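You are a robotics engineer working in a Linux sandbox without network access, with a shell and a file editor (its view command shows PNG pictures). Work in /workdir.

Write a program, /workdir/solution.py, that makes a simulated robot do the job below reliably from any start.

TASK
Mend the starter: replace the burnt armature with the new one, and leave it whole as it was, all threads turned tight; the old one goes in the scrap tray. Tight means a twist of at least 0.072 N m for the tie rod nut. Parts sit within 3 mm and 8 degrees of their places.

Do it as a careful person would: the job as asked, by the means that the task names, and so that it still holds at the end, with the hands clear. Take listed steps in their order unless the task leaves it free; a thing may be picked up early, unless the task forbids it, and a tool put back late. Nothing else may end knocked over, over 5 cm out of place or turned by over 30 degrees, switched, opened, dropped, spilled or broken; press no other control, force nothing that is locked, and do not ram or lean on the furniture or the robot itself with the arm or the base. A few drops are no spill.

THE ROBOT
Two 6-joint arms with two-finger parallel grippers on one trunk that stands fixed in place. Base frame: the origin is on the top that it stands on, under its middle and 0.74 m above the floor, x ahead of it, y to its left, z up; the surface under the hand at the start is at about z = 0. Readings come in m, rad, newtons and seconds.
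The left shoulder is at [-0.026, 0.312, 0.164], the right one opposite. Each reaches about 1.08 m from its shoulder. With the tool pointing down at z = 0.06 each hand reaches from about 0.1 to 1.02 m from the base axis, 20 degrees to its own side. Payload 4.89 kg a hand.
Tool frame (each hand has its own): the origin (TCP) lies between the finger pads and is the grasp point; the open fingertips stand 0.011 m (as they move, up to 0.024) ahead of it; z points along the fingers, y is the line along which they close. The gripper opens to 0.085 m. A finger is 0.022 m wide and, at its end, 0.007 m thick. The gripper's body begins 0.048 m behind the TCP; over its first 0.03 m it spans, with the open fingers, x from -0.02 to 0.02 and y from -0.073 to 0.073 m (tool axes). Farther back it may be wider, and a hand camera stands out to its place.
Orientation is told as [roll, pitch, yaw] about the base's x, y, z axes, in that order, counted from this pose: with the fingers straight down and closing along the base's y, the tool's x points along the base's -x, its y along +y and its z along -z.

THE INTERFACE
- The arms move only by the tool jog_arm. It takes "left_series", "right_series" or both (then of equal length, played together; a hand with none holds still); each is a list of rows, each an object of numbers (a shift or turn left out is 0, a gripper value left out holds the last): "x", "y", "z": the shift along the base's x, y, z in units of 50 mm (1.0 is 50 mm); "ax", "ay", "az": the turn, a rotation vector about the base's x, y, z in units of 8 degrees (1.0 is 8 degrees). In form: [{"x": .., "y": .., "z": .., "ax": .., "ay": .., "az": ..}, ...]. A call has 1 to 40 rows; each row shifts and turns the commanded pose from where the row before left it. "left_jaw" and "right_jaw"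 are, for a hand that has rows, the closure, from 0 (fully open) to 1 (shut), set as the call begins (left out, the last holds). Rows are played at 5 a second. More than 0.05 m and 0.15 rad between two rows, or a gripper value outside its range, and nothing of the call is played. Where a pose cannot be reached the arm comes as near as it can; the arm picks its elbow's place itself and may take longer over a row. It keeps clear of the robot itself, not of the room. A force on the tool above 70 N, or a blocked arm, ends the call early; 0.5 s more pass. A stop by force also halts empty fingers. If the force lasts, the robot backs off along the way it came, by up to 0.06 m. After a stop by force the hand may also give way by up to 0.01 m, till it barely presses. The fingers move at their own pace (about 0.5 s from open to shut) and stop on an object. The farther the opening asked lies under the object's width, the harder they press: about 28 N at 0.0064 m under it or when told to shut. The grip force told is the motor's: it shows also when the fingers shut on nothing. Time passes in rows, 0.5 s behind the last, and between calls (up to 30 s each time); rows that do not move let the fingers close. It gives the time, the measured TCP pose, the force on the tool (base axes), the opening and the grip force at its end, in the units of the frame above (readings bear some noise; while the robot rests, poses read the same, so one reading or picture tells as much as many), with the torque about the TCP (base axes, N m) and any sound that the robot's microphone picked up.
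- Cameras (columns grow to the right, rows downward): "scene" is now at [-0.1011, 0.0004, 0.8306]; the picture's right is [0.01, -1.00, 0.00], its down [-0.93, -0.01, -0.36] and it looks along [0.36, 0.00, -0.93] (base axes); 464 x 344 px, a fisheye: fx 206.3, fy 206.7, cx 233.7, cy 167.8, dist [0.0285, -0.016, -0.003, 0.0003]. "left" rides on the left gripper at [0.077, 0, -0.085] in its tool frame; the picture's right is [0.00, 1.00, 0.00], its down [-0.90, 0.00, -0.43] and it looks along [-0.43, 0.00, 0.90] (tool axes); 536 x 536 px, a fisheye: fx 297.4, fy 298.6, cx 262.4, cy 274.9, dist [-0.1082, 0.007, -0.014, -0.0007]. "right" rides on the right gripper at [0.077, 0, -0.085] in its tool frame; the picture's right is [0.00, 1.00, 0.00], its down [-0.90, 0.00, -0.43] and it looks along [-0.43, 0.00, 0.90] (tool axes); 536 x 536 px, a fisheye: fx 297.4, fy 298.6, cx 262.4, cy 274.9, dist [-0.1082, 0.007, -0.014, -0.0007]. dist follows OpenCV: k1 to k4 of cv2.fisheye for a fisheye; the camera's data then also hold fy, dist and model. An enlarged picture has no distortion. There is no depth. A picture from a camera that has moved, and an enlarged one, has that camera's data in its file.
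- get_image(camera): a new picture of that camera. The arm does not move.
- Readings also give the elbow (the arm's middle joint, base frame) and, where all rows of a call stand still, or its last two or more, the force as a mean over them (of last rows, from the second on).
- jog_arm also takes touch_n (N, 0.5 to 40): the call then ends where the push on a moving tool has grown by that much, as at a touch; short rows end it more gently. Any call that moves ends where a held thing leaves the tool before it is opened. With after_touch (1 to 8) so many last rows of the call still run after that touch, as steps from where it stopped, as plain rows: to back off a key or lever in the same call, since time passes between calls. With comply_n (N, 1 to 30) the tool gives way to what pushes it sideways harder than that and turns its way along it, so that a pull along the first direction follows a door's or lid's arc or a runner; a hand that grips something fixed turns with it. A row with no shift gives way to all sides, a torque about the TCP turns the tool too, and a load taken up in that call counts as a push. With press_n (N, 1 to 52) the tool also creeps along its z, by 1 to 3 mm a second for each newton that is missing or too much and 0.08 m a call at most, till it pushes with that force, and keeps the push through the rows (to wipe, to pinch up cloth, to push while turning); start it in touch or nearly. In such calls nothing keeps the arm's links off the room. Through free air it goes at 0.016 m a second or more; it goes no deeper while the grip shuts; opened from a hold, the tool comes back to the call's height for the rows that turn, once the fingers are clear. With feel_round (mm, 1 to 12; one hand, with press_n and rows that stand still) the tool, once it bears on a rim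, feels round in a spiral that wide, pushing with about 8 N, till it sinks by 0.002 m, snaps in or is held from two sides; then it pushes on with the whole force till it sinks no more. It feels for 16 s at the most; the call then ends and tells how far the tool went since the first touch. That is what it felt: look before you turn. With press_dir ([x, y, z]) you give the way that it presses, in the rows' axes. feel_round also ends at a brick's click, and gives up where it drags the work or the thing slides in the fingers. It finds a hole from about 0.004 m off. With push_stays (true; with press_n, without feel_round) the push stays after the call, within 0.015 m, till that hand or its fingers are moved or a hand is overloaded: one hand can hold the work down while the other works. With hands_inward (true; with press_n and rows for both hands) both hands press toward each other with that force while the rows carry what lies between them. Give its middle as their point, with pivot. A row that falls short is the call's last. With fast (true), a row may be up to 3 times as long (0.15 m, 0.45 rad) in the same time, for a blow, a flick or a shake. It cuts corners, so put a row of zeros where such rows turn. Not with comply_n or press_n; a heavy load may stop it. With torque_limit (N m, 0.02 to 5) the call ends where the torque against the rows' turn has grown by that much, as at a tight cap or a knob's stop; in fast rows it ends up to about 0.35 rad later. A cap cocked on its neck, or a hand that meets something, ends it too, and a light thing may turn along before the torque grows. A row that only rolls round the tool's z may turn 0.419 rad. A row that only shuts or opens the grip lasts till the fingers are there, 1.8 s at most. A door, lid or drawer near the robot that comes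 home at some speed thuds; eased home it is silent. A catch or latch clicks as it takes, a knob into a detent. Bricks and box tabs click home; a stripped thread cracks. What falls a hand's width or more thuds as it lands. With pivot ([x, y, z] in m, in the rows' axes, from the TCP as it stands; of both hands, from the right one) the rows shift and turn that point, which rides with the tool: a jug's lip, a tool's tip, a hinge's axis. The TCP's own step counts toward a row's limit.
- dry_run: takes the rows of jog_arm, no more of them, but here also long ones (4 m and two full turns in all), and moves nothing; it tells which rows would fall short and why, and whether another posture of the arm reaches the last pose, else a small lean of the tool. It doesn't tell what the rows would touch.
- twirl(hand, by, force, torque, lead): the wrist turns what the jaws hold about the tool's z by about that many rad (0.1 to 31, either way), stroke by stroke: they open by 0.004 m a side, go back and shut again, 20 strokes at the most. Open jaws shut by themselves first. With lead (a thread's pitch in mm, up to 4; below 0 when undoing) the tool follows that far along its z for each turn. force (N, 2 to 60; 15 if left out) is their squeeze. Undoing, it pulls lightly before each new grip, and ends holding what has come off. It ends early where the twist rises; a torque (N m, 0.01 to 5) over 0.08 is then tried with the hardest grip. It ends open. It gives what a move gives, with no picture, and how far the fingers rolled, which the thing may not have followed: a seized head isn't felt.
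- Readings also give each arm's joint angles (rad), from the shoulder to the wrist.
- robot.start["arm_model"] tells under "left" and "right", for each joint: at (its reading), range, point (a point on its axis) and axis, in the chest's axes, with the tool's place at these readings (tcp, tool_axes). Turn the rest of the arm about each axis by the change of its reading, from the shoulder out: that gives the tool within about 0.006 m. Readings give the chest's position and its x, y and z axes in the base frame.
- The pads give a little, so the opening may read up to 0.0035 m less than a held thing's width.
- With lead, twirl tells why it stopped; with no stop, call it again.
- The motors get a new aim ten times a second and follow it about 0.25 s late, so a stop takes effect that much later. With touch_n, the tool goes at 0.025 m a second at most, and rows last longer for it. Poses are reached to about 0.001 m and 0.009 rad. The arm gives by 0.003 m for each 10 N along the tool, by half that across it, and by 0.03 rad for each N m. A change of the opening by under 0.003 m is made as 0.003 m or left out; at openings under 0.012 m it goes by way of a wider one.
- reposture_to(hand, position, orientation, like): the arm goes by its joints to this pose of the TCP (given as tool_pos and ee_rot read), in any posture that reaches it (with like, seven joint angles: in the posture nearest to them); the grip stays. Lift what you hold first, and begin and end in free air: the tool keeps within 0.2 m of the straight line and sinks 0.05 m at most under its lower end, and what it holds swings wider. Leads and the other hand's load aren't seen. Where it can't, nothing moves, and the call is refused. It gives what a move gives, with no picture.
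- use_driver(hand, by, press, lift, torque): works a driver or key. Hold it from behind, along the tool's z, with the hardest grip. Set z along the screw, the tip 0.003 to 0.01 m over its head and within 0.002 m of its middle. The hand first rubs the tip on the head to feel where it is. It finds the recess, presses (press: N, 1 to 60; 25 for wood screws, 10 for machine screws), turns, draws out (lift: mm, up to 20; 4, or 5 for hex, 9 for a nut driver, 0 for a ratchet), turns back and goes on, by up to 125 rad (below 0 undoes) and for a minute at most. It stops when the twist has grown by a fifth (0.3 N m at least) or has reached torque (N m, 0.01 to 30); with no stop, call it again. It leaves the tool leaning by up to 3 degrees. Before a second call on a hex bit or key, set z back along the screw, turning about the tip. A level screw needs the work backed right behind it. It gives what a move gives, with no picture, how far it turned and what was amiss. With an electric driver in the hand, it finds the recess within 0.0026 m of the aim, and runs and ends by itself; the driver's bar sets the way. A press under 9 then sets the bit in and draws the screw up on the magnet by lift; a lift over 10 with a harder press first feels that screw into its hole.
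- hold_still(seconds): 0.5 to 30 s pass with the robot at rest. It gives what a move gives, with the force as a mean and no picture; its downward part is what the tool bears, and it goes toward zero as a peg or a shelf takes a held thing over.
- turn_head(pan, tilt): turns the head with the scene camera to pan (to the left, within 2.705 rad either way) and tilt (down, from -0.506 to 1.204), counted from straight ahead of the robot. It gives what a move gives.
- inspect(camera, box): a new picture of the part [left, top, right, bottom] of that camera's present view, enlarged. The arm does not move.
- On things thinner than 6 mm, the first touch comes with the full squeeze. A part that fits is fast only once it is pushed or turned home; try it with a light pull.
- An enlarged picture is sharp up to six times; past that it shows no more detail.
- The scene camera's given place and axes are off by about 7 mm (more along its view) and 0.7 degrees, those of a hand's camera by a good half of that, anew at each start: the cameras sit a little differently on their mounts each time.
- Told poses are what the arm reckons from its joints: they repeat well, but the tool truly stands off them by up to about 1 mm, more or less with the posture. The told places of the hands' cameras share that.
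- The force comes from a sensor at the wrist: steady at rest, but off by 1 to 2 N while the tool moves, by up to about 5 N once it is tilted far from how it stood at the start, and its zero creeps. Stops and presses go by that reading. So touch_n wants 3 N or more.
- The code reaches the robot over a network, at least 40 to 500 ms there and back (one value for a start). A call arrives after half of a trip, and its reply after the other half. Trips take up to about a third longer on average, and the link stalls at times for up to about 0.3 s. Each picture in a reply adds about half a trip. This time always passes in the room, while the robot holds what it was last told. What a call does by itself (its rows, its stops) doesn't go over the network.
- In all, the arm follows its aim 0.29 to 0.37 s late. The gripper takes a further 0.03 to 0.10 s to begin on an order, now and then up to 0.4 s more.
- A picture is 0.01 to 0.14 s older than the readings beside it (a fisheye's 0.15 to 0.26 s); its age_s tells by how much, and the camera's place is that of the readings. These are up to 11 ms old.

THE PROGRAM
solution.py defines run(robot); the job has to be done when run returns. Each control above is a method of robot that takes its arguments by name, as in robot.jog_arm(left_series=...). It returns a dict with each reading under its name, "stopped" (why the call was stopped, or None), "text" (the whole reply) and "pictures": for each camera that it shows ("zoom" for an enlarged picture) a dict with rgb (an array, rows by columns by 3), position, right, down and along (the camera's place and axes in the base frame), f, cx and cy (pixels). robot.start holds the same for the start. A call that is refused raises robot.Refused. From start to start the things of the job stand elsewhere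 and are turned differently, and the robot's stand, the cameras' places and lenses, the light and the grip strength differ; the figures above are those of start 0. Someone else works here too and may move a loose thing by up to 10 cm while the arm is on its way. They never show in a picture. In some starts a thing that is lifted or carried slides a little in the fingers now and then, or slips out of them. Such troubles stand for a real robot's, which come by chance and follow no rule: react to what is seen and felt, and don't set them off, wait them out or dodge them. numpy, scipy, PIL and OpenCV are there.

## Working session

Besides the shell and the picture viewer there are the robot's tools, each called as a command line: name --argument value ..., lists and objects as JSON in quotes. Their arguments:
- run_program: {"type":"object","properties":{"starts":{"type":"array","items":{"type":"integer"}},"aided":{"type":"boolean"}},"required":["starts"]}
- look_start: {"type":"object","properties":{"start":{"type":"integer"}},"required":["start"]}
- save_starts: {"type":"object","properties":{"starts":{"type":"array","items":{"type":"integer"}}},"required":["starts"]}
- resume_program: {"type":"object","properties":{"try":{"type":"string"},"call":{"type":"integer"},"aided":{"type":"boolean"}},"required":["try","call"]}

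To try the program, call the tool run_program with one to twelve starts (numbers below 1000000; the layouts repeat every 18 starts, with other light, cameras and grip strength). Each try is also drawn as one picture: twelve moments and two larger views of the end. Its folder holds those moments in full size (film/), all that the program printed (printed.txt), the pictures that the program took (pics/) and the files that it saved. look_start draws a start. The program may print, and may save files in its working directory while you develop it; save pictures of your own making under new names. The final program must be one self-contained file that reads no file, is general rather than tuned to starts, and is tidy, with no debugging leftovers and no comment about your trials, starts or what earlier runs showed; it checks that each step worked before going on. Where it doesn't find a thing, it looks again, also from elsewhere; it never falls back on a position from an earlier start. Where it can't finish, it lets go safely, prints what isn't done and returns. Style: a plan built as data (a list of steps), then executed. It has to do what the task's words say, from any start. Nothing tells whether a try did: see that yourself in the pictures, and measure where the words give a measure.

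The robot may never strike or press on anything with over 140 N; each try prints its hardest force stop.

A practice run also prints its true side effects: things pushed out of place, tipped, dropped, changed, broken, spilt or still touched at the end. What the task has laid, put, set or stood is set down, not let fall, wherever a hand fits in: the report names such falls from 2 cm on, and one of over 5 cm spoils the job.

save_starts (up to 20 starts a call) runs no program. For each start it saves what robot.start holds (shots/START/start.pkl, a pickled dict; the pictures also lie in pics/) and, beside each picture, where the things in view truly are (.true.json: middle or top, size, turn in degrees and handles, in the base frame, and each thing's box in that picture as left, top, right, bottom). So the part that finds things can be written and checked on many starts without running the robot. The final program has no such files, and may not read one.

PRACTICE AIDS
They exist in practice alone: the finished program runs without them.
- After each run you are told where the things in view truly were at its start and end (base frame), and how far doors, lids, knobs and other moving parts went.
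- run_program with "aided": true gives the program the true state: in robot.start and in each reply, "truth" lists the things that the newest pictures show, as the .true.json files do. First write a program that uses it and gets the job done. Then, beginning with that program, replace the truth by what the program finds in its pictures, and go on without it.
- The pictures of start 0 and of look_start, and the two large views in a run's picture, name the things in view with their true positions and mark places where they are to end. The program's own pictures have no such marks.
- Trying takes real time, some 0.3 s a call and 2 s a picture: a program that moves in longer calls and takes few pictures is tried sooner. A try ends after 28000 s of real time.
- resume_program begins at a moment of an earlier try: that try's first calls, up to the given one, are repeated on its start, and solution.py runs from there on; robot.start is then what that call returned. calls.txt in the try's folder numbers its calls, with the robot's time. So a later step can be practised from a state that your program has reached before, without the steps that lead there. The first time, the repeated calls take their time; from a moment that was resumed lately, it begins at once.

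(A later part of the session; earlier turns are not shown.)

```bash
cd /workdir; cat src/g_plan.py; cat src/z_debug.py; cat build.sh
```

```text
# ---------------------------------------------------------------- the job

FIRM = 0.12         # N m; the twist that the nuts are given, well over the 0.072 asked for
TIGHT = 0.085       # N m; the least that will do where the hexagon begins to prise the jaws apart


class Job(Hands):
    """The steps. Each starts from whatever state things are in, so it can be tried again."""

    def survey(self):
        """Find the things and the bounds of the bench, and bring out the arm that suits the starter's place."""
        self.use(None)
        for arm in self.arms:
            for stop in arm.way_to_rest:
                arm.go(stop)
        view = self.overview()
        self.starter.pose = frame(yaw=QUARTER)
        if not self.spot(view, self.starter):
            raise Trouble('the starter is not to be seen')
        hidden = [thing for thing in (self.tray, *self.parts_in('loose')) if not self.spot(view, thing)]
        for thing in hidden:
            thing.pose, thing.lost = self.starter.pose, True
        wood = largest(view.ground('wood'))
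        self.wall = GROUND[wood][:, 1].min() + 0.015
        self.wood = wood & (GROUND[..., 1] > self.wall + 0.18)      # nearer the wall the hand has no room
        pale = view.ground('pale') & np.all(GROUND > (self.starter.pose[0, 3], self.wall + 0.025), -1)
        patches, _ = label(pale)
        pale &= np.bincount(patches.ravel())[patches] > 300
        self.leaflets = np.array([GROUND[column.argmax(), k] for k, column in enumerate(pale.T)
                                  if column.any() and k % 3 == 0]).reshape(-1, 2)
        work = [self.starter.pose @ shift(x, 0, z) for x, z in ((ROD, 0.15), (-ROD, 0.15), (ROD, 0.19), (-ROD, 0.19),
                                                                (0, 0.118), (0, 0.27))]
        self.worker = max(self.arms, key=lambda arm: min(0.015, *(
            max(self.gap(arm, pose @ frame(yaw=turn), self.posts(), pose[:3, 3]) for turn in (0, HALF)) for pose in work)))
        self.use(self.worker)
        for thing in hidden:
            self.find(thing)

    def locate(self, part):
        """Find a loose part; a nut may turn out to be on its rod after all."""
        if part.place == 'loose':
            self.find(part)
            if part.threaded and apart(part.pose, self.starter.pose @ part.seat) < 0.003:
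                part.place = 'starter'

    def remove(self, part):
        """Take a part off the starter and put it on the bench."""
        self.locate(part)
        if part.place == 'starter' or apart(part.pose, self.starter.pose) < self.starter.radius:
            self.set_aside(part)
            self.find(part)

    def scrap(self, part):
        """Lay a part in the scrap tray, and see that it is there."""
        if part.place != 'tray':
            self.find(self.tray)
            self.take(part)
            self.lay_in_tray()
        view = self.find(self.tray)
        inside = np.all(abs((GROUND - self.tray.pose[:2, 3]) @ self.tray.pose[:2, :2]) < (0.064, 0.049), -1)
        if np.sum(inside & ~view.ground('red', TRAY_FLOOR + part.radius)) * CELL ** 2 < 2 * part.radius ** 2:
            part.place, part.lost = 'loose', True
            raise Trouble(f'the {part.name} is not in the tray')

    def fit(self, part):
        """Put a part on its seat in the starter; a flat one has to show there straight."""
        self.locate(part)
        if part.place != 'starter':
            if part.tilt:
                self.stand_up(part)
            self.find(self.starter)
            self.take(part)
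            if part.tilt:
                raise Trouble(f'the {part.name} has fallen over')
            self.insert()
        if part.period >= QUARTER:
            view = self.find(self.starter)
            seat = self.starter.pose @ part.seat
            part.pose, score = self.match(view, part, seat, 0.006, turn=QUARTER / 2)
            if score < SURE or apart(part.pose, seat) > 0.0025 or abs(wrap(yaw_of(part.pose) - yaw_of(seat))) > 0.1:
                part.place = 'loose'
                raise Trouble(f'the {part.name} is off its seat')

    def run_down(self, nut):
        """Screw a nut down its rod until it bears on the cover."""
        self.fit(nut)
        stopped = None
        for _ in range(7):
            self.sight(nut)
            if stopped and nut.pose[2, 3] < nut.seat[2, 3] + 0.002:
                return
            self.straddle(nut)
            stopped = self.arm.do('twirl', hand=self.arm.side, by=31, force=15, torque=0.1, lead=1.0)
        self.take(nut)
        raise Trouble(f'the {nut.name} does not go down its thread')

    def tighten(self, nut):
        """Turn a nut on with the hardest grip until the wrist feels that it is tight."""
        arm = self.arm
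        for _ in range(4):
            self.sight(nut)
            self.straddle(nut)
            slack, twist, tight = arm.twist(), 0.0, False
            arm.jaws(0)
            start = arm.pose
            for turn in np.arange(0.1, 1.05, 0.1):
                if tight or not arm.holding:
                    break
                arm.go(start @ frame(yaw=-turn))
                twist = max(twist, arm.twist() - slack)
                tight = twist >= (TIGHT if arm.read('grip_width') > nut.width + 0.0006 else FIRM)
            arm.jaws(nut.width + nut.play)
            if tight:
                return
        raise Trouble(f'the {nut.name} does not get tight')

    def withdraw(self):
        """Take the hand clear."""
        self.use(None)

    def recover(self):
        """Get the hand up out of the work and empty: note a part that has left the jaws, or put it down."""
        arm, part = self.arm, self.held
        arm.do('hold_still', seconds=1)
        if part and not arm.holding:
            self.leave('loose')
            part.lost = True
        if not self.held:
            arm.jaws(arm.read('grip_width') + 0.01)
        arm.move(arm.at_height(arm.pose[2, 3] + 0.015), stride=0.005)
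        arm.go(self.above(arm.pose), stride=0.01)
        if self.held and self.has(part):
            with suppress(Cramped):
                self.set_aside(part)
        self.put_back()

    def carry_out(self, step, parts):
        """Do one step, trying again after trouble; whether it is done."""
        trouble = None
        for arm in self.arms:
            arm.dead_ends = []
        for _ in range(8):
            try:
                if not trouble:
                    self.use(self.worker)
                elif self.arm:
                    self.recover()
                    self.use(self.other(self.arm) if isinstance(trouble, Cramped) else self.arm)
                getattr(self, step)(*parts)
                return True
            except (Trouble, self.robot.Refused) as error:
                trouble = error
                print(f'{step}: {error}')
        return False

    def give_up(self):
        """Put down what is held and take the hand clear."""
        for action in self.recover, self.put_back, self.withdraw:
            with suppress(Trouble, self.robot.Refused):
                if self.arm:
                    action()


PLAN = [
    ('survey',),
    ('remove', 'first nut'),
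    ('remove', 'second nut'),
    ('remove', 'end cover'),
    ('remove', 'brush plate'),
    ('scrap', 'burnt armature'),
    ('fit', 'new armature'),
    ('fit', 'brush plate'),
    ('fit', 'end cover'),
    ('run_down', 'first nut'),
    ('run_down', 'second nut'),
    ('tighten', 'first nut'),
    ('tighten', 'second nut'),
    ('withdraw',),
]


def run(robot):
    job = Job(robot)
    for number, (step, *names) in enumerate(PLAN):
        if not job.carry_out(step, [job.parts[name] for name in names]):
            job.give_up()
            print('Not done:', '; '.join(' '.join(rest) for rest in PLAN[number:]))
            return
    print('The starter is mended and the burnt armature is in the scrap tray.')


# ================================================================ DEV ONLY
import pickle as _pk, sys as _sys, time as _time, traceback as _tb
_LOG = open('log.txt', 'w'); _FITS = []; _J = []
def _log(*a): _LOG.write(' '.join(map(str, a)) + '\n'); _LOG.flush()
def _p(p): return '[%.1f %.1f %.1f y%.1f l%.1f]' % (*(1e3 * p[:3, 3]), np.degrees(yaw_of(p)), np.degrees(lean_of(p)))
def _name(o):
    j = _J[0]
    return next((t.name for t in (j.starter, j.tray, *j.parts.values()) if t.outline is o or t.profile is o), 'held ' + j.held.name if j.held else '?')
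_WATCH = ('starter case', 'scrap tray', 'tie rod nut', 'end cover', 'brush plate', 'new armature', 'burnt armature')
class _Proxy:
    def __init__(s, r): s._r = r; s.start = r.start; s.Refused = r.Refused; s.n = 0; s.seen = {}
    def __getattr__(s, name):
        def call(**k):
            s.n += 1; o = getattr(s._r, name)(**k); fr = _sys._getframe(1); chain = []
            while fr and len(chain) < 4:
                if fr.f_code.co_name not in ('do', 'move', 'go', 'carry_out', 'run', '_run'): chain.append(fr.f_code.co_name)
                if fr.f_code.co_name == 'carry_out': break
                fr = fr.f_back
            sd = 'right' if 'right_series' in k or k.get('hand') == 'right' or k.get('camera') == 'right' else 'left'
            if name == 'dry_run':
                if 'short' in o['text']: _log('   DRY', chain[-1], o['text'][:130])
                return o
            if name == 'hold_still' and _J[0].arm: sd = _J[0].arm.side
            for p in o.get('pictures', {}).values(): p['n'] = s.n
            ks = {a: (len(b) if a.endswith('series') else round(b, 3) if isinstance(b, float) else b) for a, b in k.items()}
            line = '#%d t%.0f %s %s %s' % (s.n, o.get('time', 0), '<'.join(c for c in chain if c[0] != '<'), name, ','.join(f'{a[-6:]}={b}' for a, b in ks.items()))
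            if sd + '_tool_pos' in o and name != 'inspect':
                line += ' %s F%s Mz%s w%s g%s' % (_p(frame(o[sd + '_tool_pos'], *o[sd + '_ee_rot'][::-1])), o[sd + '_force'], o[sd + '_moment'][2], o[sd + '_grip_width'], o[sd + '_gripper_force'])
            if o.get('stopped'): line += ' STOP ' + str(o['stopped'])[:160]
            ex = [l for l in o['text'].split('\n') if not l.startswith(('time', 'left_', 'right_', 'chest', 'head pan', 'stopped')) and l.strip() and 'joints allow' not in l]
            if ex and name not in ('inspect', 'get_image'): line += ' TEXT ' + ' | '.join(ex)[:220]
            _log(line)
            tr = o.get('truth')
            if tr:
                tr = tr if isinstance(tr, list) else tr['things']
                new = []
                for t in tr:
                    if t['name'] in _WATCH:
                        txt = '%s %s y%s l%s z%s' % (t['name'], t['centre'][:2], t['yaw'], t['tilt'], t['foot_top_z'][0])
                        if txt not in s.seen: s.seen[txt] = 1; new.append(txt)
                if new: _log('   TRUE', '; '.join(new))
            return o
        return call
_search, _refine = search, refine
def search(view, outline, poses, radius, step, odds=None):
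    t = _time.process_time(); pose, score = _search(view, outline, poses, radius, step, odds)
    if _sys._getframe(1).f_code.co_name == 'check_hold' or (_sys._getframe(1).f_code.co_name == '<listcomp>' and score < .3 and radius < .01): return pose, score
    _log('   search', _name(outline), 'r%.0f' % (radius * 1e3), _p(pose), 'score %.2f' % score, 'cpu %.1f' % (_time.process_time() - t))
    _FITS.append(dict(kind='search', n=[view.picture.get('n')], name=_name(outline), outline=outline, pose=pose, mount=view.mount, score=score, by=_sys._getframe(1).f_code.co_name))
    return pose, score
def refine(views, outline, pose, *a, **k):
    new = _refine(views, outline, pose, *a, **k); by = _sys._getframe(1).f_code.co_name
    _log('   refine', _name(outline), _p(new), ('slip ' + _p(shift(z=PAD) @ inv(_J[0].arm.pose) @ new)) if by == 'check_hold' else '', np.round(views[0].mount * 1e3, 1) if len(views) > 2 else '')
    _FITS.append(dict(kind='refine', n=[v.picture.get('n') for v in views], name=_name(outline), outline=outline, pose=new, mount=views[0].mount, by=by, hand=_J[0].arm.pose))
    return new
_carry, _init, _run, _print = Job.carry_out, Job.__init__, run, print
def _carry_out(self, step, parts):
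    _log('=== STEP', step, [p.name for p in parts]); ok = _carry(self, step, parts)
    _pk.dump([{**f, 'outline': f['outline'].astype(np.float32) if f['kind'] == 'refine' or f['score'] < .35 else None} for f in _FITS], open('fits.pkl', 'wb'))
    return ok
def _new_init(self, robot): _J[:] = [self]; _init(self, robot)
Job.carry_out, Job.__init__ = _carry_out, _new_init
_check = Job.check_hold
def _check_hold(self):
    old = self.hold; _check(self)
    if old is not self.hold: _log('   HOLD', _p(old), '->', _p(self.hold))
Job.check_hold = _check_hold
def print(*a): _log('!!!', *a); _print(*a)
def run(robot):
    try: _run(_Proxy(robot))
    except Exception: _log(_tb.format_exc()); raise
cd /workdir; if [ "$1" = final ]; then cat src/[a-y]_*.py > solution.py; else cat src/*.py > solution.py; fi; python3 -m py_compile solution.py && wc -l solution.py; rm -rf __pycache__
```

```bash
cd /workdir; cat src/a_geom.py src/b_shapes.py
```

```text
"""Mend the starter: swap its burnt armature for the new one and close it up tight.

Frames are 4x4 matrices. A part's frame has its origin under its middle and z up its axis, and the
jaws close along its y. A hand's frame sits at the TCP, with z up while the fingers point down.
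Lengths are in metres. The job itself is PLAN, at the end of the file.
"""
from contextlib import suppress
from dataclasses import dataclass, field, replace
from functools import cached_property, partial
from itertools import cycle, islice, product

import cv2
import numpy as np
from numpy.linalg import inv, norm
from scipy.ndimage import binary_dilation, distance_transform_edt, label, map_coordinates, uniform_filter
from scipy.spatial.transform import Rotation

UP = np.array([0.0, 0.0, 1.0])
QUARTER, HALF, FULL = np.pi / 2, np.pi, 2 * np.pi
PAD = 0.0185        # from the TCP down to where the pads take things
TIPS = 0.024        # from the TCP down to the fingertips


class Trouble(Exception):
    """Something did not work out; the step is tried again from what is seen then."""


class Cramped(Trouble):
    """The working arm has no room for a move; the other one may have."""


# ---------------------------------------------------------------- frames

def frame(place=(), yaw=0.0, pitch=0.0, roll=0.0):
    pose = np.eye(4)
    pose[:3, :3] = Rotation.from_euler('xyz', [roll, pitch, yaw]).as_matrix()
    pose[:len(place), 3] = place
    return pose


def shift(x=0.0, y=0.0, z=0.0):
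    pose = np.eye(4)
    pose[:3, 3] = x, y, z
    return pose


def nudge(six):
    """The frame for a shift and a rotation vector."""
    pose = shift(*six[:3])
    pose[:3, :3] = Rotation.from_rotvec(six[3:]).as_matrix()
    return pose


def apply(pose, points):
    return np.asarray(points, float) @ pose[:3, :3].T + pose[:3, 3]


def yaw_of(pose):
    return np.arctan2(-pose[0, 1], pose[1, 1])


def pitch_of(pose):
    return np.arctan2(pose[0, 2], pose[2, 2])


def lean_of(pose):
    return np.arccos(np.clip(pose[2, 2], -1, 1))


def on_its_side(pose):
    return abs(pose[2, 2]) < np.cos(QUARTER / 2)


def wrap(angle, period=FULL):
    return (angle + period / 2) % period - period / 2


def apart(a, b):
    """The level distance between two frames."""
    return norm(a[:2, 3] - b[:2, 3])


def between(some, others):
    """The least gap between two sets of balls (x, y, z, radius)."""
    return np.min(norm(some[:, None, :3] - others[:, :3], axis=-1) - some[:, 3:] - others[:, 3])


def spread(reach, step):
    """Evenly spaced values from -reach to reach, with 0 among them."""
    return np.arange(-round(reach / step), round(reach / step) + 1) * step


def around(count):
    """That many points on the unit circle."""
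    angle = np.arange(count) * FULL / count
    return np.c_[np.cos(angle), np.sin(angle)]


# ---------------------------------------------------------------- what the things look like
# An outline is a table of edge points: each row holds a point, its tangent and the way it faces.

SPACING = 0.001
SURE = 0.3          # the score from which an outline counts as seen
LEANS = np.radians([0, 10, -10, 20, -20, 30, -30])


def rim(circles, z, side=0, top=0):
    """The level, convex edge round some circles (x, y, radius) at height z.

    With `side` 1 it shows only where it faces the camera, with -1 only where it faces away;
    `top` lets it show from above as well or, if it is negative, from below.
    """
    cloud = np.vstack([(x, y) + radius * around(96) for x, y, radius in circles])
    hull = cv2.convexHull((cloud * 1000).astype(np.float32))[:, 0].astype(float) / 1000
    legs = np.roll(hull, -1, 0) - hull
    length = norm(legs, axis=1)
    ends = np.cumsum(length)
    count = round(ends[-1] / SPACING)
    run = (np.arange(count) + 0.5) * ends[-1] / count
    leg = np.searchsorted(ends, run)
    along = legs[leg] / length[leg, None]
    points = hull[leg] + along * (run - ends[leg] + length[leg])[:, None]
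    ones = np.ones(count)
    return np.c_[points, z * ones, along, 0 * ones, side * along[:, 1], -side * along[:, 0], top * ones]


def circle(radius, z, x=0.0, **showing):
    return rim([(x, 0, radius)], z, **showing)


def box(length, width, z, radius=0.0, **showing):
    corners = product((length / 2 - radius, radius - length / 2), (width / 2 - radius, radius - width / 2), [radius])
    return rim(corners, z, **showing)


def flanks(radius, low, high, hidden=0.0):
    """The two sides of an upright cylinder, seen from along x; `hidden` hides them from above."""
    return np.array([(0, y, z, 0, 0, 1, x, 0, -hidden)
                     for x in (1, -1) for y in (radius, -radius) for z in np.arange(low, high, SPACING)])


def moved(outline, pose):
    turn = pose[:3, :3].T
    return np.c_[apply(pose, outline[:, :3]), outline[:, 3:6] @ turn, outline[:, 6:] @ turn]


ROD, ROD_TOP, COVER_TOP = 0.039, 0.141, 0.128
ROD_END = circle(0.003, ROD_TOP)
BASE_PLATE = box(0.1284, 0.1044, 0.010, 0.008)
BOLTS = list(product((0.052, -0.052), (0.04, -0.04), [0.01]))
CASE_RIM = np.vstack([circle(0.028, 0.0975), circle(0.0255, 0.0975)])


@dataclass(eq=False)
class Thing:
    """Something on the bench, and what is known of where it is."""
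    name: str
    outline: np.ndarray
    radius: float
    height: float
    period: float               # the turn that brings it onto itself; 0 if it is round
    colour: str = None          # by which it can be picked out from afar
    tilts: tuple = ()           # the pitches, other than upright, at which it can come to rest
    perches: tuple = ()         # the heights at which it can come to rest on the starter
    profile: np.ndarray = None  # its outline when it lies on its side, if that differs
    clear: float = SURE         # the score from which it is not looked for any further
    lost: bool = False          # whether its pose is only a guess
    pose: np.ndarray = field(default_factory=lambda: np.eye(4))

    @property
    def middle(self):
        return apply(self.pose, UP * self.height / 2)

    @property
    def points(self):
        return apply(self.pose, self.outline[:, :3])

    @property
    def reach(self):
        return np.hypot(self.radius, self.height / 2)

    @property
    def small(self):
        """Whether one picture is too little to tell how high it is, or if it is upside down."""
        return self.reach < 0.015

    @property
    def tilt(self):
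        """Its pitch to the nearest quarter turn; 0 if it is upright."""
        return QUARTER * round(pitch_of(frame(yaw=-yaw_of(self.pose)) @ self.pose) / QUARTER)

    @property
    def lying(self):
        return on_its_side(self.pose)

    @property
    def level(self):
        """The height of what it rests on."""
        return self.middle[2] - (self.radius if self.lying else self.height / 2)

    @property
    def freedom(self):
        """How far a rough pose of it may be off while it rests at its level, along and about its own axes."""
        return (0, 0.002, 0.002, 0.05, 0, 0) if self.lying else (0.002, 0.002, 0, 0, 0, 0.05 * bool(self.period))

    def outline_at(self, pose):
        return self.profile if self.profile is not None and on_its_side(pose) else self.outline

    def resting(self, place, yaw, tilt=0.0):
        """Its pose when it rests at that pitch with its middle over that place."""
        rise = self.radius if abs(tilt) == QUARTER else self.height / 2
        return frame(place, yaw) @ frame(UP * rise, pitch=tilt) @ shift(z=-self.height / 2)


@dataclass(eq=False)
class Part(Thing):
    """A part of the starter."""
    seat: np.ndarray = None     # its place in the starter's frame
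    entry: float = 0.0          # the height of its foot a little before it meets its guides
    leeway: float = 0.003       # how far over its seat it may seem to rest and still be on its guides
    grip: float = 0.0           # the height on it where the pads take it; if it has fallen, they take its middle
    width: float = 0.0          # what the jaws read there
    girth: float = 0.0          # what they read when it has fallen over
    play: float = 0.0           # how much wider the jaws are on their way round it
    weight: float = 0.0         # in newtons
    swing: float = QUARTER      # the pitch that it is given at a time when it has fallen
    threaded: bool = False
    place: str = 'starter'      # 'starter', 'loose', 'hand' or 'tray'
    snags: tuple = ()           # the grips with which the fingers could not get round it

    @property
    def span(self):
        return self.girth if self.tilt else self.width

    @property
    def hang(self):
        """How far it may reach under the TCP when it is held."""
        return PAD + (self.reach if self.tilt else self.grip)

    @property
    def turns(self):
        """The yaws, counted from its own, at which the jaws can close on it."""
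        if self.lying or (self.place == 'starter' and not self.threaded):
            return 0.0, HALF
        any_way = not self.period or (self.tilt and self.period == QUARTER)     # round, or round underneath
        return np.arange(0, FULL - 0.01, FULL / 12 if any_way else self.period)

    def hand(self, turn, lean, z=None, aside=0.0):
        """The hand's pose with the pads at the part, or at height z over it, and the fingertips off the ground."""
        pads = self.middle if self.tilt else apply(self.pose, UP * self.grip)
        drawn_back = 0.013 * (self.span / 0.085) ** 2       # the fingertips, by jaws that wide
        lowest = self.level + 0.001 + (TIPS - drawn_back - PAD) * np.cos(lean) + 0.011 * abs(np.sin(lean))
        at = frame((*pads[:2], max(z or pads[2], lowest)), yaw_of(self.pose) + turn)
        return at @ frame([aside - drawn_back * np.sin(lean)], pitch=lean) @ shift(z=PAD)

    def grips(self):
        """The ways to take it; at a nut on its rod, with room to turn."""
        if self.place == 'starter':
            sweep = (0, 0.5, -0.5, 1, -1) if self.threaded else [0]
            return [[self.hand(turn + swept, 0) for swept in sweep] for turn in self.turns]
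        return [[self.hand(turn, lean, aside=aside)] for turn, lean, aside in product(self.turns, LEANS, (0, 0.006, -0.006))]

    def footprints(self, grip):
        """A table of points on the ground where the fingers come down and close for that grip."""
        across = np.linspace(self.span / 2 + 0.005, (self.span + self.play) / 2 + 0.008, 4)
        under = frame((*apply(grip, -PAD * UP)[:2], self.level + 0.005), yaw_of(grip))
        return apply(under, [[(x, y, 0) for x in spread(0.015, 0.003)] for y in (*across, *-across)])

    def turnings(self):
        """The ways to take it where it has fallen, lift it, pitch it toward upright and set it down again.

        A flat part that is upside down is set on its edge beyond the balance, to tip over from there.
        """
        high, low = self.level + self.reach + 0.03, self.level + (self.height / 2 if self.lying else self.radius)
        ways = []
        for turn, lean in product(self.turns, np.radians([55, 50, 45, 35, -35, -45, -50, -55])):
            end = lean - np.sign(lean) * self.swing
            if abs(end) < 1 and (not self.lying or lean * self.tilt * np.cos(turn) > 0):
                ways.append([self.hand(turn, *stop) for stop in ((lean,), (lean, high), (end, high), (end, low))])
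        return ways


def nut(name, x):
    corners = [(*corner, 0) for corner in 0.012 / np.sqrt(3) * around(6)]
    outline = np.vstack([circle(0.0074, 0.0012, side=1, top=0.1), circle(0.0074, 0, side=1, top=-5),
                         rim(corners, 0.012, side=1, top=5), circle(0.0038, 0.012, top=1), circle(0.0038, 0, top=-1)])
    # On its side it rests on a flat, propped up by the flange; its slanting flats mirror the bench and hardly show.
    profile = np.vstack([circle(0.007, 0.0018, side=1, top=0.1), circle(0.007, 0, side=1, top=-0.3),
                         circle(0.0055, 0.012, side=1, top=5), circle(0.003, 0.012, top=1), circle(0.003, 0, top=-1),
                         moved(flanks(0.0035, 0.003, 0.012), shift(-0.006))])
    return Part(name, outline, 0.008, 0.012, FULL / 6, tilts=(QUARTER,), perches=(COVER_TOP,), clear=0.5,
                profile=moved(profile, frame((0.0004,), pitch=0.05)), seat=shift(x, 0, COVER_TOP), entry=0.145,
                leeway=0.0085, grip=0.008, width=0.012, girth=0.014, play=0.01, threaded=True)


def end_cover():
    plate = [(0, 0, 0.0287), (ROD, 0, 0.0092), (-ROD, 0, 0.0092)]
    outline = np.vstack([rim(plate, 0.0222, side=-1, top=0.05), rim(plate, 0.0145, side=1, top=-0.05),
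                         circle(0.0111, 0.027, top=1), *(circle(0.0038, 0.023, x, top=1) for x in (ROD, -ROD)),
                         *(circle(radius, 0, top=-1) for radius in (0.029, 0.0248)), circle(0.0042, 0.015, top=-1)])
    return Part('end cover', outline, 0.049, 0.027, HALF, tilts=(HALF,), perches=(0.105, 0.115, 0.126), clear=0.45,
                seat=shift(z=0.105), entry=0.134, grip=0.010, width=0.058, girth=0.057, play=0.027, weight=1.0,
                swing=np.radians(100))


def brush_plate():
    brushes = [moved(box(0.008, 0.008, 0.012, top=1), frame(yaw=(k + 0.5) * QUARTER) @ shift(0.019)) for k in range(4)]
    outline = np.vstack([circle(0.0282, 0.012, top=1), circle(0.0242, 0.012, top=1), *brushes,
                         circle(0.0282, 0, top=-1), circle(0.0135, 0, top=-1)])
    return Part('brush plate', outline, 0.028, 0.012, QUARTER, tilts=(HALF,), perches=(0.093, 0.102, 0.11), clear=0.6,
                seat=shift(z=0.093), entry=0.118, grip=0.0065, width=0.056, girth=0.056, play=0.02, weight=1.0,
                swing=np.radians(105))


def armature(name, **known):
    shaft = [circle(0.0026, 0.1085, top=1), circle(0.0041, 0.1073, top=1),
             flanks(0.005, 0.001, 0.022, hidden=1.5), flanks(0.0039, 0.098, 0.107, hidden=1.5)]
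    commutator = [circle(0.0107, 0.0973, side=1, top=2), flanks(0.011, 0.078, 0.097)]
    core = [circle(0.0181, 0.0666, side=1, top=0.3), circle(0.0202, 0.0663, side=1, top=0.3),
            circle(0.0198, 0.0328, side=1, top=-0.1), flanks(0.0206, 0.033, 0.066)]
    return Part(name, np.vstack(shaft + commutator + core), 0.02, 0.108, 0, tilts=(QUARTER,), perches=(0.013, 0.022),
                clear=0.45, seat=shift(z=0.013), entry=0.072, leeway=0.008, grip=0.092, width=0.022, girth=0.04,
                play=0.018, weight=5.4, **known)


def scrap_tray():
    outline = np.vstack([box(0.16, 0.13, 0.04, 0.014), box(0.152, 0.122, 0.04, 0.01)])
    return Thing('scrap tray', outline, 0.1, 0.04, HALF, 'red', lost=True)
```

```bash
cd /workdir; cat src/d_arm.py
```

```text
# ---------------------------------------------------------------- the arms

STRETCH = 0.811     # the farthest that the wrist is taken from the shoulder
# Balls (x, y, z, radius) round the fingers, the gripper's body and the camera, in the hand's frame.
HAND_BALLS = np.array([(0, y * side, z, radius) for side in (1, -1)
                       for y, z, radius in ((0.03, -0.005, 0.015), (0.052, 0.03, 0.021), (0.052, 0.065, 0.021))]
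                      + [(0, 0, 0.11, 0.042), (0, 0, 0.17, 0.042), (-0.075, 0, 0.1, 0.028)])
TRUNK_BALLS = np.array([(-0.1, 0, z, 0.048) for z in np.linspace(0.05, 0.65, 13)])


class Arm:
    """One arm with its gripper and its camera."""

    def __init__(self, robot, side, way_to_rest):
        self.robot, self.side, self.way_to_rest = robot, side, way_to_rest
        self.sign = 1 if side == 'right' else -1
        self.shoulder = np.array([0.06, -0.42 * self.sign, 0.164])
        self.reading = robot.start
        self.whole_view = View(robot.start['pictures'][side])
        self.lens = inv(self.pose) @ self.whole_view.told
        self.mount = None
        self.dead_ends = []     # the poses that it has fallen short of in the present step
        self.pedestal = np.array([(*self.shoulder[:2], z, radius) for z, radius in ((0.04, 0.085), (0.11, 0.07))])
        self.resting_links = np.vstack([*self.links(way_to_rest[-1])[:, ::2], self.pedestal, TRUNK_BALLS])

    def do(self, control, **arguments):
        """Call a control of the robot; why it stopped early, if it did."""
        self.reading = getattr(self.robot, control)(**arguments)
        return self.reading['stopped']

    def read(self, name):
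        return self.reading[f'{self.side}_{name}']

    @property
    def pose(self):
        return frame(self.read('tool_pos'), *self.read('ee_rot')[::-1])

    @property
    def holding(self):
        return self.read('gripper_force') > 2 and self.read('grip_width') > 0.004

    def swing(self, pose):
        """The angle of the arm's plane with the hand at that pose."""
        x, y, _ = apply(pose, 0.242 * UP) - self.shoulder
        return np.arctan2(y, x) - self.sign * np.arcsin(min(1.0, 0.134 / np.hypot(x, y)))

    def wrist_turn(self, pose):
        """How far the wrist's last joint is from the middle of its range, anticlockwise from above."""
        return wrap(yaw_of(pose) - self.swing(pose))

    def links(self, pose):
        """Balls round the arm's links with the hand at that pose, or None if that is out of reach."""
        wrist, swing = apply(pose, 0.242 * UP), self.swing(pose)
        out = np.array([np.cos(swing), np.sin(swing), 0])
        across = np.cross(UP, out)
        bend = np.cross(across, pose[:3, 2])
        knuckle = wrist - 0.1 * bend / norm(bend)
        ahead, up = (knuckle - self.shoulder) @ out, knuckle[2] - self.shoulder[2]
        span = np.hypot(ahead, up)
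        if not 0.15 < span < STRETCH or norm((wrist - self.shoulder)[:2]) < 0.16:
            return None
        slope = np.arctan2(up, ahead) + np.arccos((0.425 ** 2 + span ** 2 - 0.392 ** 2) / (0.85 * span))
        elbow = self.shoulder + 0.425 * (np.cos(slope) * out + np.sin(slope) * UP)
        inward = self.sign * across
        limbs = [(self.shoulder, self.shoulder + 0.158 * inward, 0.06),
                 (self.shoulder + 0.138 * inward, elbow + 0.138 * inward, 0.05),
                 (elbow, elbow + 0.147 * inward, 0.06), (elbow, knuckle - 0.127 * inward, 0.04),
                 (knuckle - 0.147 * inward, knuckle, 0.042), (knuckle, wrist, 0.045)]
        return np.array([np.c_[np.linspace(a, b, 8), np.full(8, radius)] for a, b, radius in limbs])

    def within_reach(self, pose):
        """That pose, drawn toward the shoulder as far as it takes to reach it."""
        toward = (self.shoulder - pose[:3, 3]) * (1, 1, 0)
        for distance in np.arange(0, 0.15, 0.005):
            nearer = shift(*toward * distance / norm(toward)) @ pose
            if self.links(nearer) is not None:
                return nearer
        return pose

    def coordinates(self, pose):
        """Place, yaw, pitch and roll, with the yaw unwound as the wrist has to turn."""
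        roll, pitch, yaw = Rotation.from_matrix(pose[:3, :3]).as_euler('xyz')
        return np.r_[pose[:3, 3], self.swing(pose) + wrap(yaw - self.swing(pose)), pitch, roll]

    def line(self, start, end, stride, turn=0.13):
        """The poses along the straight way from start to end, without the start."""
        start, end = self.coordinates(start), self.coordinates(end)
        count = int(max(norm(end[:3] - start[:3]) / stride, norm(end[3:] - start[3:]) / turn)) + 1
        return [self.within_reach(frame(values[:3], *values[3:])) for values in np.linspace(start, end, count + 1)[1:]]

    def rows(self, goals, *steps):
        """The rows that lead straight through the goals."""
        poses = [self.pose]
        for goal in goals:
            poses += self.line(poses[-1], goal, *steps)
        rows = []
        for before, after in zip(poses, poses[1:]):
            turn = Rotation.from_matrix(after[:3, :3] @ before[:3, :3].T).as_rotvec()
            row = np.r_[(after - before)[:3, 3] / 0.05, turn / np.radians(8)]
            rows.append(dict(zip(('x', 'y', 'z', 'ax', 'ay', 'az'), row.tolist())))
        return rows

    def can_go(self, *goals):
        """Whether the robot finds the way through the goals in reach and clear of itself."""
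        if any(np.allclose(goal[:2], end[:2], atol=0.02) for goal, end in product(goals[1:], self.dead_ends)):
            return False
        ways = (self.rows(goals, 0.04 * coarse, 0.13 * coarse) for coarse in (1, 1.5, 2, 3, 5, 10))
        rows = next(rows for rows in ways if len(rows) <= 40)
        return 'short' not in self.robot.dry_run(**{f'{self.side}_series': rows})['text']

    def move(self, *goals, stride=0.04, opening=None, **options):
        """Go straight through the goals; whether a touch or anything else stopped the arm."""
        rows = self.rows(goals, stride)
        if opening is not None:
            options[f'{self.side}_jaw'] = 1 - opening / 0.085
        return any(self.do('jog_arm', **{f'{self.side}_series': rows[first:first + 40]}, **options)
                   for first in range(0, len(rows), 40))

    def go(self, goal, **options):
        """A move that has to arrive."""
        if self.move(goal, **options):
            raise Trouble(f'the {self.side} arm was stopped: {self.reading["stopped"]}')
        if norm((self.pose - goal)[:3, 3]) > 0.006:
            self.dead_ends.append(goal)
            raise Trouble(f'the {self.side} arm fell short')

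    def at_height(self, z):
        """The hand's pose, straight above or below where it is."""
        return shift(z=z - self.pose[2, 3]) @ self.pose

    def line_up(self, goal, point):
        """Go to the goal, and correct until that point of the hand's frame is right at its place."""
        if not np.allclose(self.pose[:3, :3], goal[:3, :3], atol=0.008) or apart(self.pose, goal) > 0.002:
            self.go(goal)
        for slack in np.linspace(0.0004, 0.0008, 5):
            missing = apply(goal, point) - apply(self.pose, point)
            if norm(missing * (1, 1, 0.7)) < slack:
                return
            self.go(shift(*missing - missing.clip(-0.001, 0.001) / 3) @ self.pose)

    def jaws(self, opening):
        self.do('jog_arm', **{f'{self.side}_series': [{}] * 3, f'{self.side}_jaw': max(0.0, 1 - opening / 0.085)})

    def twist(self):
        """The mean torque on the wrist about the vertical."""
        readings = []
        for _ in range(4):
            self.do('hold_still', seconds=0.5)
            readings.append(self.read('moment')[2])
        return np.mean(readings)

    def picture(self, points, margin=0.012):
        """An enlarged picture of the points, with a level margin round them."""
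        self.do('hold_still', seconds=0.5)
        self.whole_view.told = self.pose @ self.lens
        mount = self.whole_view.mount = np.zeros(6) if self.mount is None else self.mount
        cloud = np.vstack([np.add(points, (*margin * way, 0)) for way in around(12)])
        reply = self.robot.inspect(camera=self.side, box=self.whole_view.frame_round(cloud))
        return View(reply['pictures']['zoom'], mount)
```

View /tmp/m.png

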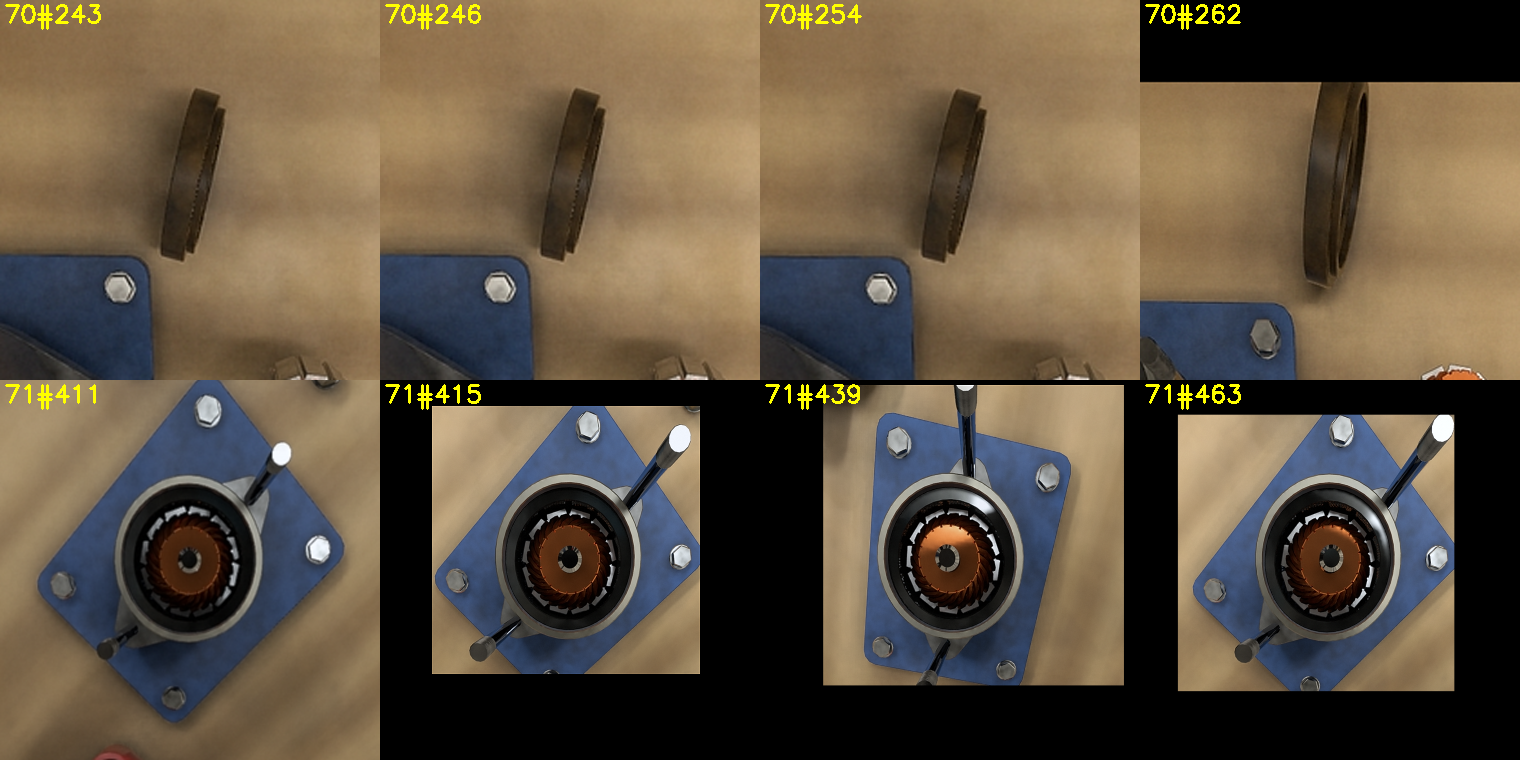

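```bash
cd /workdir; cat dev/fits.py dev/load.py | head -120; grep -n "search brush plate r8 \|!!!" runs/027_start70/log.txt | awk 'NR<70' | cut -c1-150
```

```text
import sys,pickle; sys.path.insert(0,'/workdir/dev')
from load import *
def fits(run): return pickle.load(open(f'/workdir/runs/{run}/fits.pkl','rb'))
import functools,re
@functools.cache
def picmap(run):
    ns=[int(l.split()[0][1:]) for l in open(f'/workdir/runs/{run}/log.txt') if l.startswith('#') and ' inspect ' in l]
    fs=sorted(glob.glob(f'/workdir/runs/{run}/pics/*_zoom.png'),key=lambda f:int(os.path.basename(f).split('_')[0]))
    return dict(zip(ns,fs))
def viewof(run,f,i=-1): return View(pic(picmap(run)[f['n'][i]]),f['mount'])
def label_im(im,t): cv2.putText(im,t,(4,22),0,.8,(255,255,0),2); return im
if __name__=='__main__':
    name,by=sys.argv[1],sys.argv[2]; ims=[]
    for run in sys.argv[4:]:
        for f in fits(run):
            if f['kind']=='refine' and name in f['name'] and (by=='any' or f['by']==by):
                v=viewof(run,f); ims.append(label_im(draw(v,[(f['outline'].astype(float),f['pose'])]),f'{run[9:]}#{f["n"][-1]}'))
    n=int(sys.argv[3]); ims=ims[:n]; sheet(ims,4,size=400); print(len(ims),ims[0].shape)
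import sys,json,glob,os,numpy as np,cv2
from PIL import Image
_src=''.join(open(f).read() for f in sorted(glob.glob('/workdir/src/[a-y]_*.py')))
exec(compile(_src,'sol','exec'),globals())
def pic(path):
    d=json.load(open(path[:-4]+'.json')); d['rgb']=np.array(Image.open(path).convert('RGB')); return d
def pics(run,pat='*zoom.png'): return sorted(glob.glob(f'/workdir/runs/{run}/pics/{pat}'))
def draw(view,items,scale=1,im=None):
    im=cv2.resize(np.clip(view.rgb,0,255).astype(np.uint8),None,fx=scale,fy=scale,interpolation=cv2.INTER_CUBIC)
    for o,p in items:
        sh,at,n=view.edges(o,p)
        for u,v in at[sh]: cv2.circle(im,(int(round(((u+.5)*scale-.5)*16)),int(round(((v+.5)*scale-.5)*16))),10,(0,255,0),-1,cv2.LINE_AA,4)
    return im
def sheet(ims,cols,out='/tmp/m.png',size=None):
    if size: ims=[cv2.resize(i,(size,size*i.shape[0]//i.shape[1]),interpolation=cv2.INTER_AREA) for i in ims]
    h=max(i.shape[0] for i in ims); w=max(i.shape[1] for i in ims)
    W=np.zeros((h*((len(ims)+cols-1)//cols),w*cols,3),np.uint8)
    for k,i in enumerate(ims): W[h*(k//cols):h*(k//cols)+i.shape[0],w*(k%cols):w*(k%cols)+i.shape[1]]=i
    Image.fromarray(W).save(out)
SS=[(.355,-.235),(.305,-.285),(.355,-.235),(.305,-.235),(.255,-.385),(.355,-.385),(.355,-.235),(.255,-.235),(.355,-.285),(.305,-.285),(.255,-.385),(.255,-.385),(.255,-.235),(.355,-.235),(.355,-.235),(.255,-.385),(.305,-.435),(.255,-.235)]
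np.set_printoptions(precision=2,suppress=True,linewidth=200)
250:!!! remove: the right arm was stopped: stopped in row 12 (right hand): the held thing left the tool; the commanded pose is now the measured one
282:   search brush plate r8 [332.8 -470.6 6.0 y175.0 l0.0] score 0.15 cpu 0.4
283:   search brush plate r8 [330.8 -471.6 18.0 y-158.0 l180.0] score 0.12 cpu 0.3
284:   search brush plate r8 [334.8 -469.6 13.0 y169.0 l0.0] score 0.14 cpu 0.4
285:   search brush plate r8 [326.8 -470.6 25.0 y-110.0 l180.0] score 0.13 cpu 0.2
310:   search brush plate r8 [330.1 -293.3 6.0 y178.6 l0.0] score 0.04 cpu 0.5
311:   search brush plate r8 [330.1 -293.3 18.0 y169.6 l180.0] score 0.04 cpu 0.3
312:   search brush plate r8 [330.1 -297.3 13.0 y-172.4 l0.0] score 0.03 cpu 0.4
313:   search brush plate r8 [330.1 -297.3 25.0 y-175.4 l180.0] score 0.02 cpu 0.2
339:   search brush plate r8 [280.3 -469.7 0.0 y-149.3 l0.0] score 0.11 cpu 0.4
340:   search brush plate r8 [281.3 -471.7 12.0 y-110.3 l180.0] score 0.12 cpu 0.2
341:   search brush plate r8 [281.3 -470.7 7.0 y-152.3 l0.0] score 0.13 cpu 0.4
342:   search brush plate r8 [281.3 -470.7 19.0 y-110.3 l180.0] score 0.17 cpu 0.3
366:   search brush plate r8 [397.5 -201.4 3.0 y-131.0 l0.0] score 0.20 cpu 0.4
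367:   search brush plate r8 [397.5 -199.4 15.0 y-146.0 l180.0] score 0.20 cpu 0.2
368:   search brush plate r8 [398.5 -201.4 10.0 y-125.0 l0.0] score 0.18 cpu 0.3
369:   search brush plate r8 [390.5 -205.4 22.0 y-146.0 l180.0] score 0.22 cpu 0.2
413:   search brush plate r8 [331.7 -415.8 0.0 y120.4 l0.0] score 0.02 cpu 0.4
414:   search brush plate r8 [329.7 -415.8 12.0 y147.4 l180.0] score 0.04 cpu 0.2
415:   search brush plate r8 [331.7 -416.8 7.0 y117.4 l0.0] score 0.03 cpu 0.4
416:   search brush plate r8 [329.7 -415.8 19.0 y147.4 l180.0] score 0.03 cpu 0.2
418:!!! remove: the brush plate is not to be seen
450:   search brush plate r8 [332.5 -472.0 3.0 y-180.0 l0.0] score 0.17 cpu 0.4
451:   search brush plate r8 [329.5 -473.0 15.0 y-180.0 l180.0] score 0.18 cpu 0.2
452:   search brush plate r8 [331.5 -473.0 10.0 y-177.0 l0.0] score 0.17 cpu 0.3
453:   search brush plate r8 [328.5 -473.0 22.0 y-105.0 l180.0] score 0.15 cpu 0.2
478:   search brush plate r8 [317.5 -474.0 -0.0 y-119.1 l0.0] score 0.15 cpu 0.4
479:   search brush plate r8 [329.5 -473.0 12.0 y177.9 l180.0] score 0.20 cpu 0.3
480:   search brush plate r8 [332.5 -474.0 7.0 y-146.1 l0.0] score 0.16 cpu 0.4
481:   search brush plate r8 [328.5 -474.0 19.0 y-149.1 l180.0] score 0.20 cpu 0.3
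507:   search brush plate r8 [280.5 -470.0 0.0 y118.5 l0.0] score 0.09 cpu 0.4
508:   search brush plate r8 [280.5 -471.0 12.0 y175.5 l180.0] score 0.10 cpu 0.2
509:   search brush plate r8 [281.5 -471.0 7.0 y172.5 l0.0] score 0.11 cpu 0.3
510:   search brush plate r8 [281.5 -471.0 19.0 y130.5 l180.0] score 0.15 cpu 0.2
572:   search brush plate r8 [329.7 -415.1 -0.0 y-110.0 l0.0] score 0.02 cpu 0.4
573:   search brush plate r8 [328.7 -416.1 12.0 y178.0 l180.0] score 0.03 cpu 0.2
574:   search brush plate r8 [330.7 -415.1 7.0 y-104.0 l0.0] score 0.03 cpu 0.4
575:   search brush plate r8 [328.7 -415.1 19.0 y-140.0 l180.0] score 0.04 cpu 0.2
577:!!! remove: the brush plate is not to be seen
609:   search brush plate r8 [332.5 -470.0 3.0 y170.6 l0.0] score 0.15 cpu 0.3
610:   search brush plate r8 [329.5 -473.0 15.0 y-153.4 l180.0] score 0.21 cpu 0.2
611:   search brush plate r8 [331.5 -473.0 10.0 y179.6 l0.0] score 0.17 cpu 0.3
612:   search brush plate r8 [329.5 -473.0 22.0 y116.6 l180.0] score 0.18 cpu 0.2
637:   search brush plate r8 [332.2 -473.5 3.0 y-173.0 l0.0] score 0.17 cpu 0.3
638:   search brush plate r8 [328.2 -474.5 15.0 y142.0 l180.0] score 0.17 cpu 0.2
639:   search brush plate r8 [333.2 -473.5 10.0 y-179.0 l0.0] score 0.17 cpu 0.3
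640:   search brush plate r8 [328.2 -473.5 22.0 y-179.0 l180.0] score 0.18 cpu 0.2
666:   search brush plate r8 [280.2 -469.7 0.0 y-145.4 l0.0] score 0.10 cpu 0.2
667:   search brush plate r8 [281.2 -471.7 12.0 y-142.4 l180.0] score 0.11 cpu 0.1
668:   search brush plate r8 [281.2 -470.7 7.0 y-151.4 l0.0] score 0.12 cpu 0.2
669:   search brush plate r8 [281.2 -470.7 19.0 y-136.4 l180.0] score 0.17 cpu 0.2
693:   search brush plate r8 [396.1 -211.7 6.0 y-141.0 l0.0] score 0.20 cpu 0.3
694:   search brush plate r8 [389.1 -204.7 18.0 y-150.0 l180.0] score 0.23 cpu 0.2
695:   search brush plate r8 [395.1 -212.7 13.0 y174.0 l0.0] score 0.21 cpu 0.3
696:   search brush plate r8 [389.1 -204.7 25.0 y-123.0 l180.0] score 0.33 cpu 0.2
742:   search brush plate r8 [329.7 -417.8 -0.0 y-111.8 l0.0] score 0.01 cpu 0.4
743:   search brush plate r8 [328.7 -416.8 12.0 y-105.8 l180.0] score 0.03 cpu 0.3
744:   search brush plate r8 [330.7 -415.8 7.0 y-105.8 l0.0] score 0.02 cpu 0.4
745:   search brush plate r8 [328.7 -415.8 19.0 y173.2 l180.0] score 0.06 cpu 0.2
852:   search brush plate r8 [389.3 -204.0 28.0 y-114.8 l180.0] score 0.37 cpu 0.2
885:   search brush plate r8 [334.8 -66.3 3.0 y-79.0 l0.0] score 0.24 cpu 0.4
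886:   search brush plate r8 [326.8 -65.3 15.0 y-43.0 l180.0] score 0.42 cpu 0.2
888:   search brush plate r8 [334.8 -63.3 10.0 y-103.0 l0.0] score 0.22 cpu 0.3
889:   search brush plate r8 [327.8 -65.3 22.0 y-46.0 l180.0] score 0.39 cpu 0.2
919:   search brush plate r8 [325.3 -60.6 0.0 y-164.4 l0.0] score 0.24 cpu 0.4
920:   search brush plate r8 [326.3 -65.6 12.0 y174.6 l180.0] score 0.50 cpu 0.2
922:   search brush plate r8 [326.3 -60.6 7.0 y-131.4 l0.0] score 0.23 cpu 0.3
923:   search brush plate r8 [327.3 -65.6 19.0 y-155.4 l180.0] score 0.39 cpu 0.2
947:   search brush plate r8 [382.8 -212.0 6.0 y-134.2 l0.0] score 0.14 cpu 0.4
```

```bash
cd /workdir; cat dev/probe_upset.py; ls runs | grep '^026'; grep -h "TRUE" runs/026_*/log.txt | grep -o "end cover [^;]*" | awk '{print}' | grep -E " l(7|8|9|10)[0-9]" | head; grep -l -E "end cover \[[^;]* l(7|8|9|10)[0-9]" runs/*/log.txt
```

```text
def _fake(part):
    if part.lying: return part.resting((*part.middle[:2], part.level), yaw_of(part.pose) + HALF, part.tilt)
    return part.resting((*part.middle[:2], part.level), yaw_of(part.pose), HALF)
def _ways(part): return replace(part, pose=_fake(part)).turnings()
_ways_down = Job.ways_down
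def _roomy(self, part, site, turning):
    if part.tilt or part.name not in _TODO: return _ways_down(self, part, site, turning)
    there = replace(part, pose=self.on_site(part, site))
    return [[there.pose @ inv(self.hold), shift(z=CRUISE) @ rest[0], *rest] for rest in _ways(there)]
Job.ways_down = _roomy
_TODO = {}
def _upset(self, part, times):
    for k in range(times):
        self.sight(part, _ways)
        if k and not part.lying: _log('PROBE not lying'); break
        part.pose = _fake(part)
        _, lifted, turned, end = self.straddle(part, Part.turnings)
        self.grasp(part, lifted[2, 3]); self.arm.go(turned, stride=0.01); self.lower(end); self.release('loose')
        part.lost = True
    self.find(part); _log('PROBE result', part.name, _p(part.pose))
def _step(self, part):
    times = _TODO.pop(part.name, 0)
    try: times and _upset(self, part, times)
    except Trouble as e: _log('PROBE trouble', e); part.lost = True; self.recover()
def _pick(self):
    k = int(abs(self.robot.start['left_tool_pos'][0]) * 1e4) % 2
    _TODO.update({'brush plate': 1, 'end cover': k, 'first nut': 1 - k}); _log('PROBE', _TODO)
def _other(self):
    self.use(self.other(self.arm)); self.find(self.starter); _log('PROBE other', _p(self.starter.pose))
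Job.upset, Job.pick, Job.swap = _step, _pick, _other
PLAN[-4:-1] = []
PLAN[2:2] = [('upset', 'first nut')]
PLAN[5:5] = [('upset', 'end cover')]
PLAN[7:7] = [('upset', 'brush plate')]
PLAN[1:1] = [('pick',)]
026_start0
026_start12
026_start13
026_start3
026_start5
026_start7
end cover [0.358, 0.001] y8.0 l80 z0.034
end cover [0.358, 0.001] y8.0 l79 z-0.003
end cover [0.233, -0.016] y-123.0 l100 z0.036
end cover [0.233, -0.016] y-123.0 l100 z-0.002
end cover [0.175, -0.108] y-138.0 l80 z0.035
end cover [0.175, -0.109] y-138.0 l80 z-0.004
end cover [0.133, -0.206] y108.0 l101 z0.034
end cover [0.133, -0.206] y108.0 l101 z0.002
end cover [0.132, -0.206] y108.0 l101 z0.016
end cover [0.132, -0.206] y108.0 l101 z0.17
runs/018_start8/log.txt
runs/019_start13/log.txt
runs/019_start2/log.txt
runs/026_start0/log.txt
runs/026_start12/log.txt
runs/026_start3/log.txt
runs/026_start5/log.txt
runs/026_start7/log.txt
```

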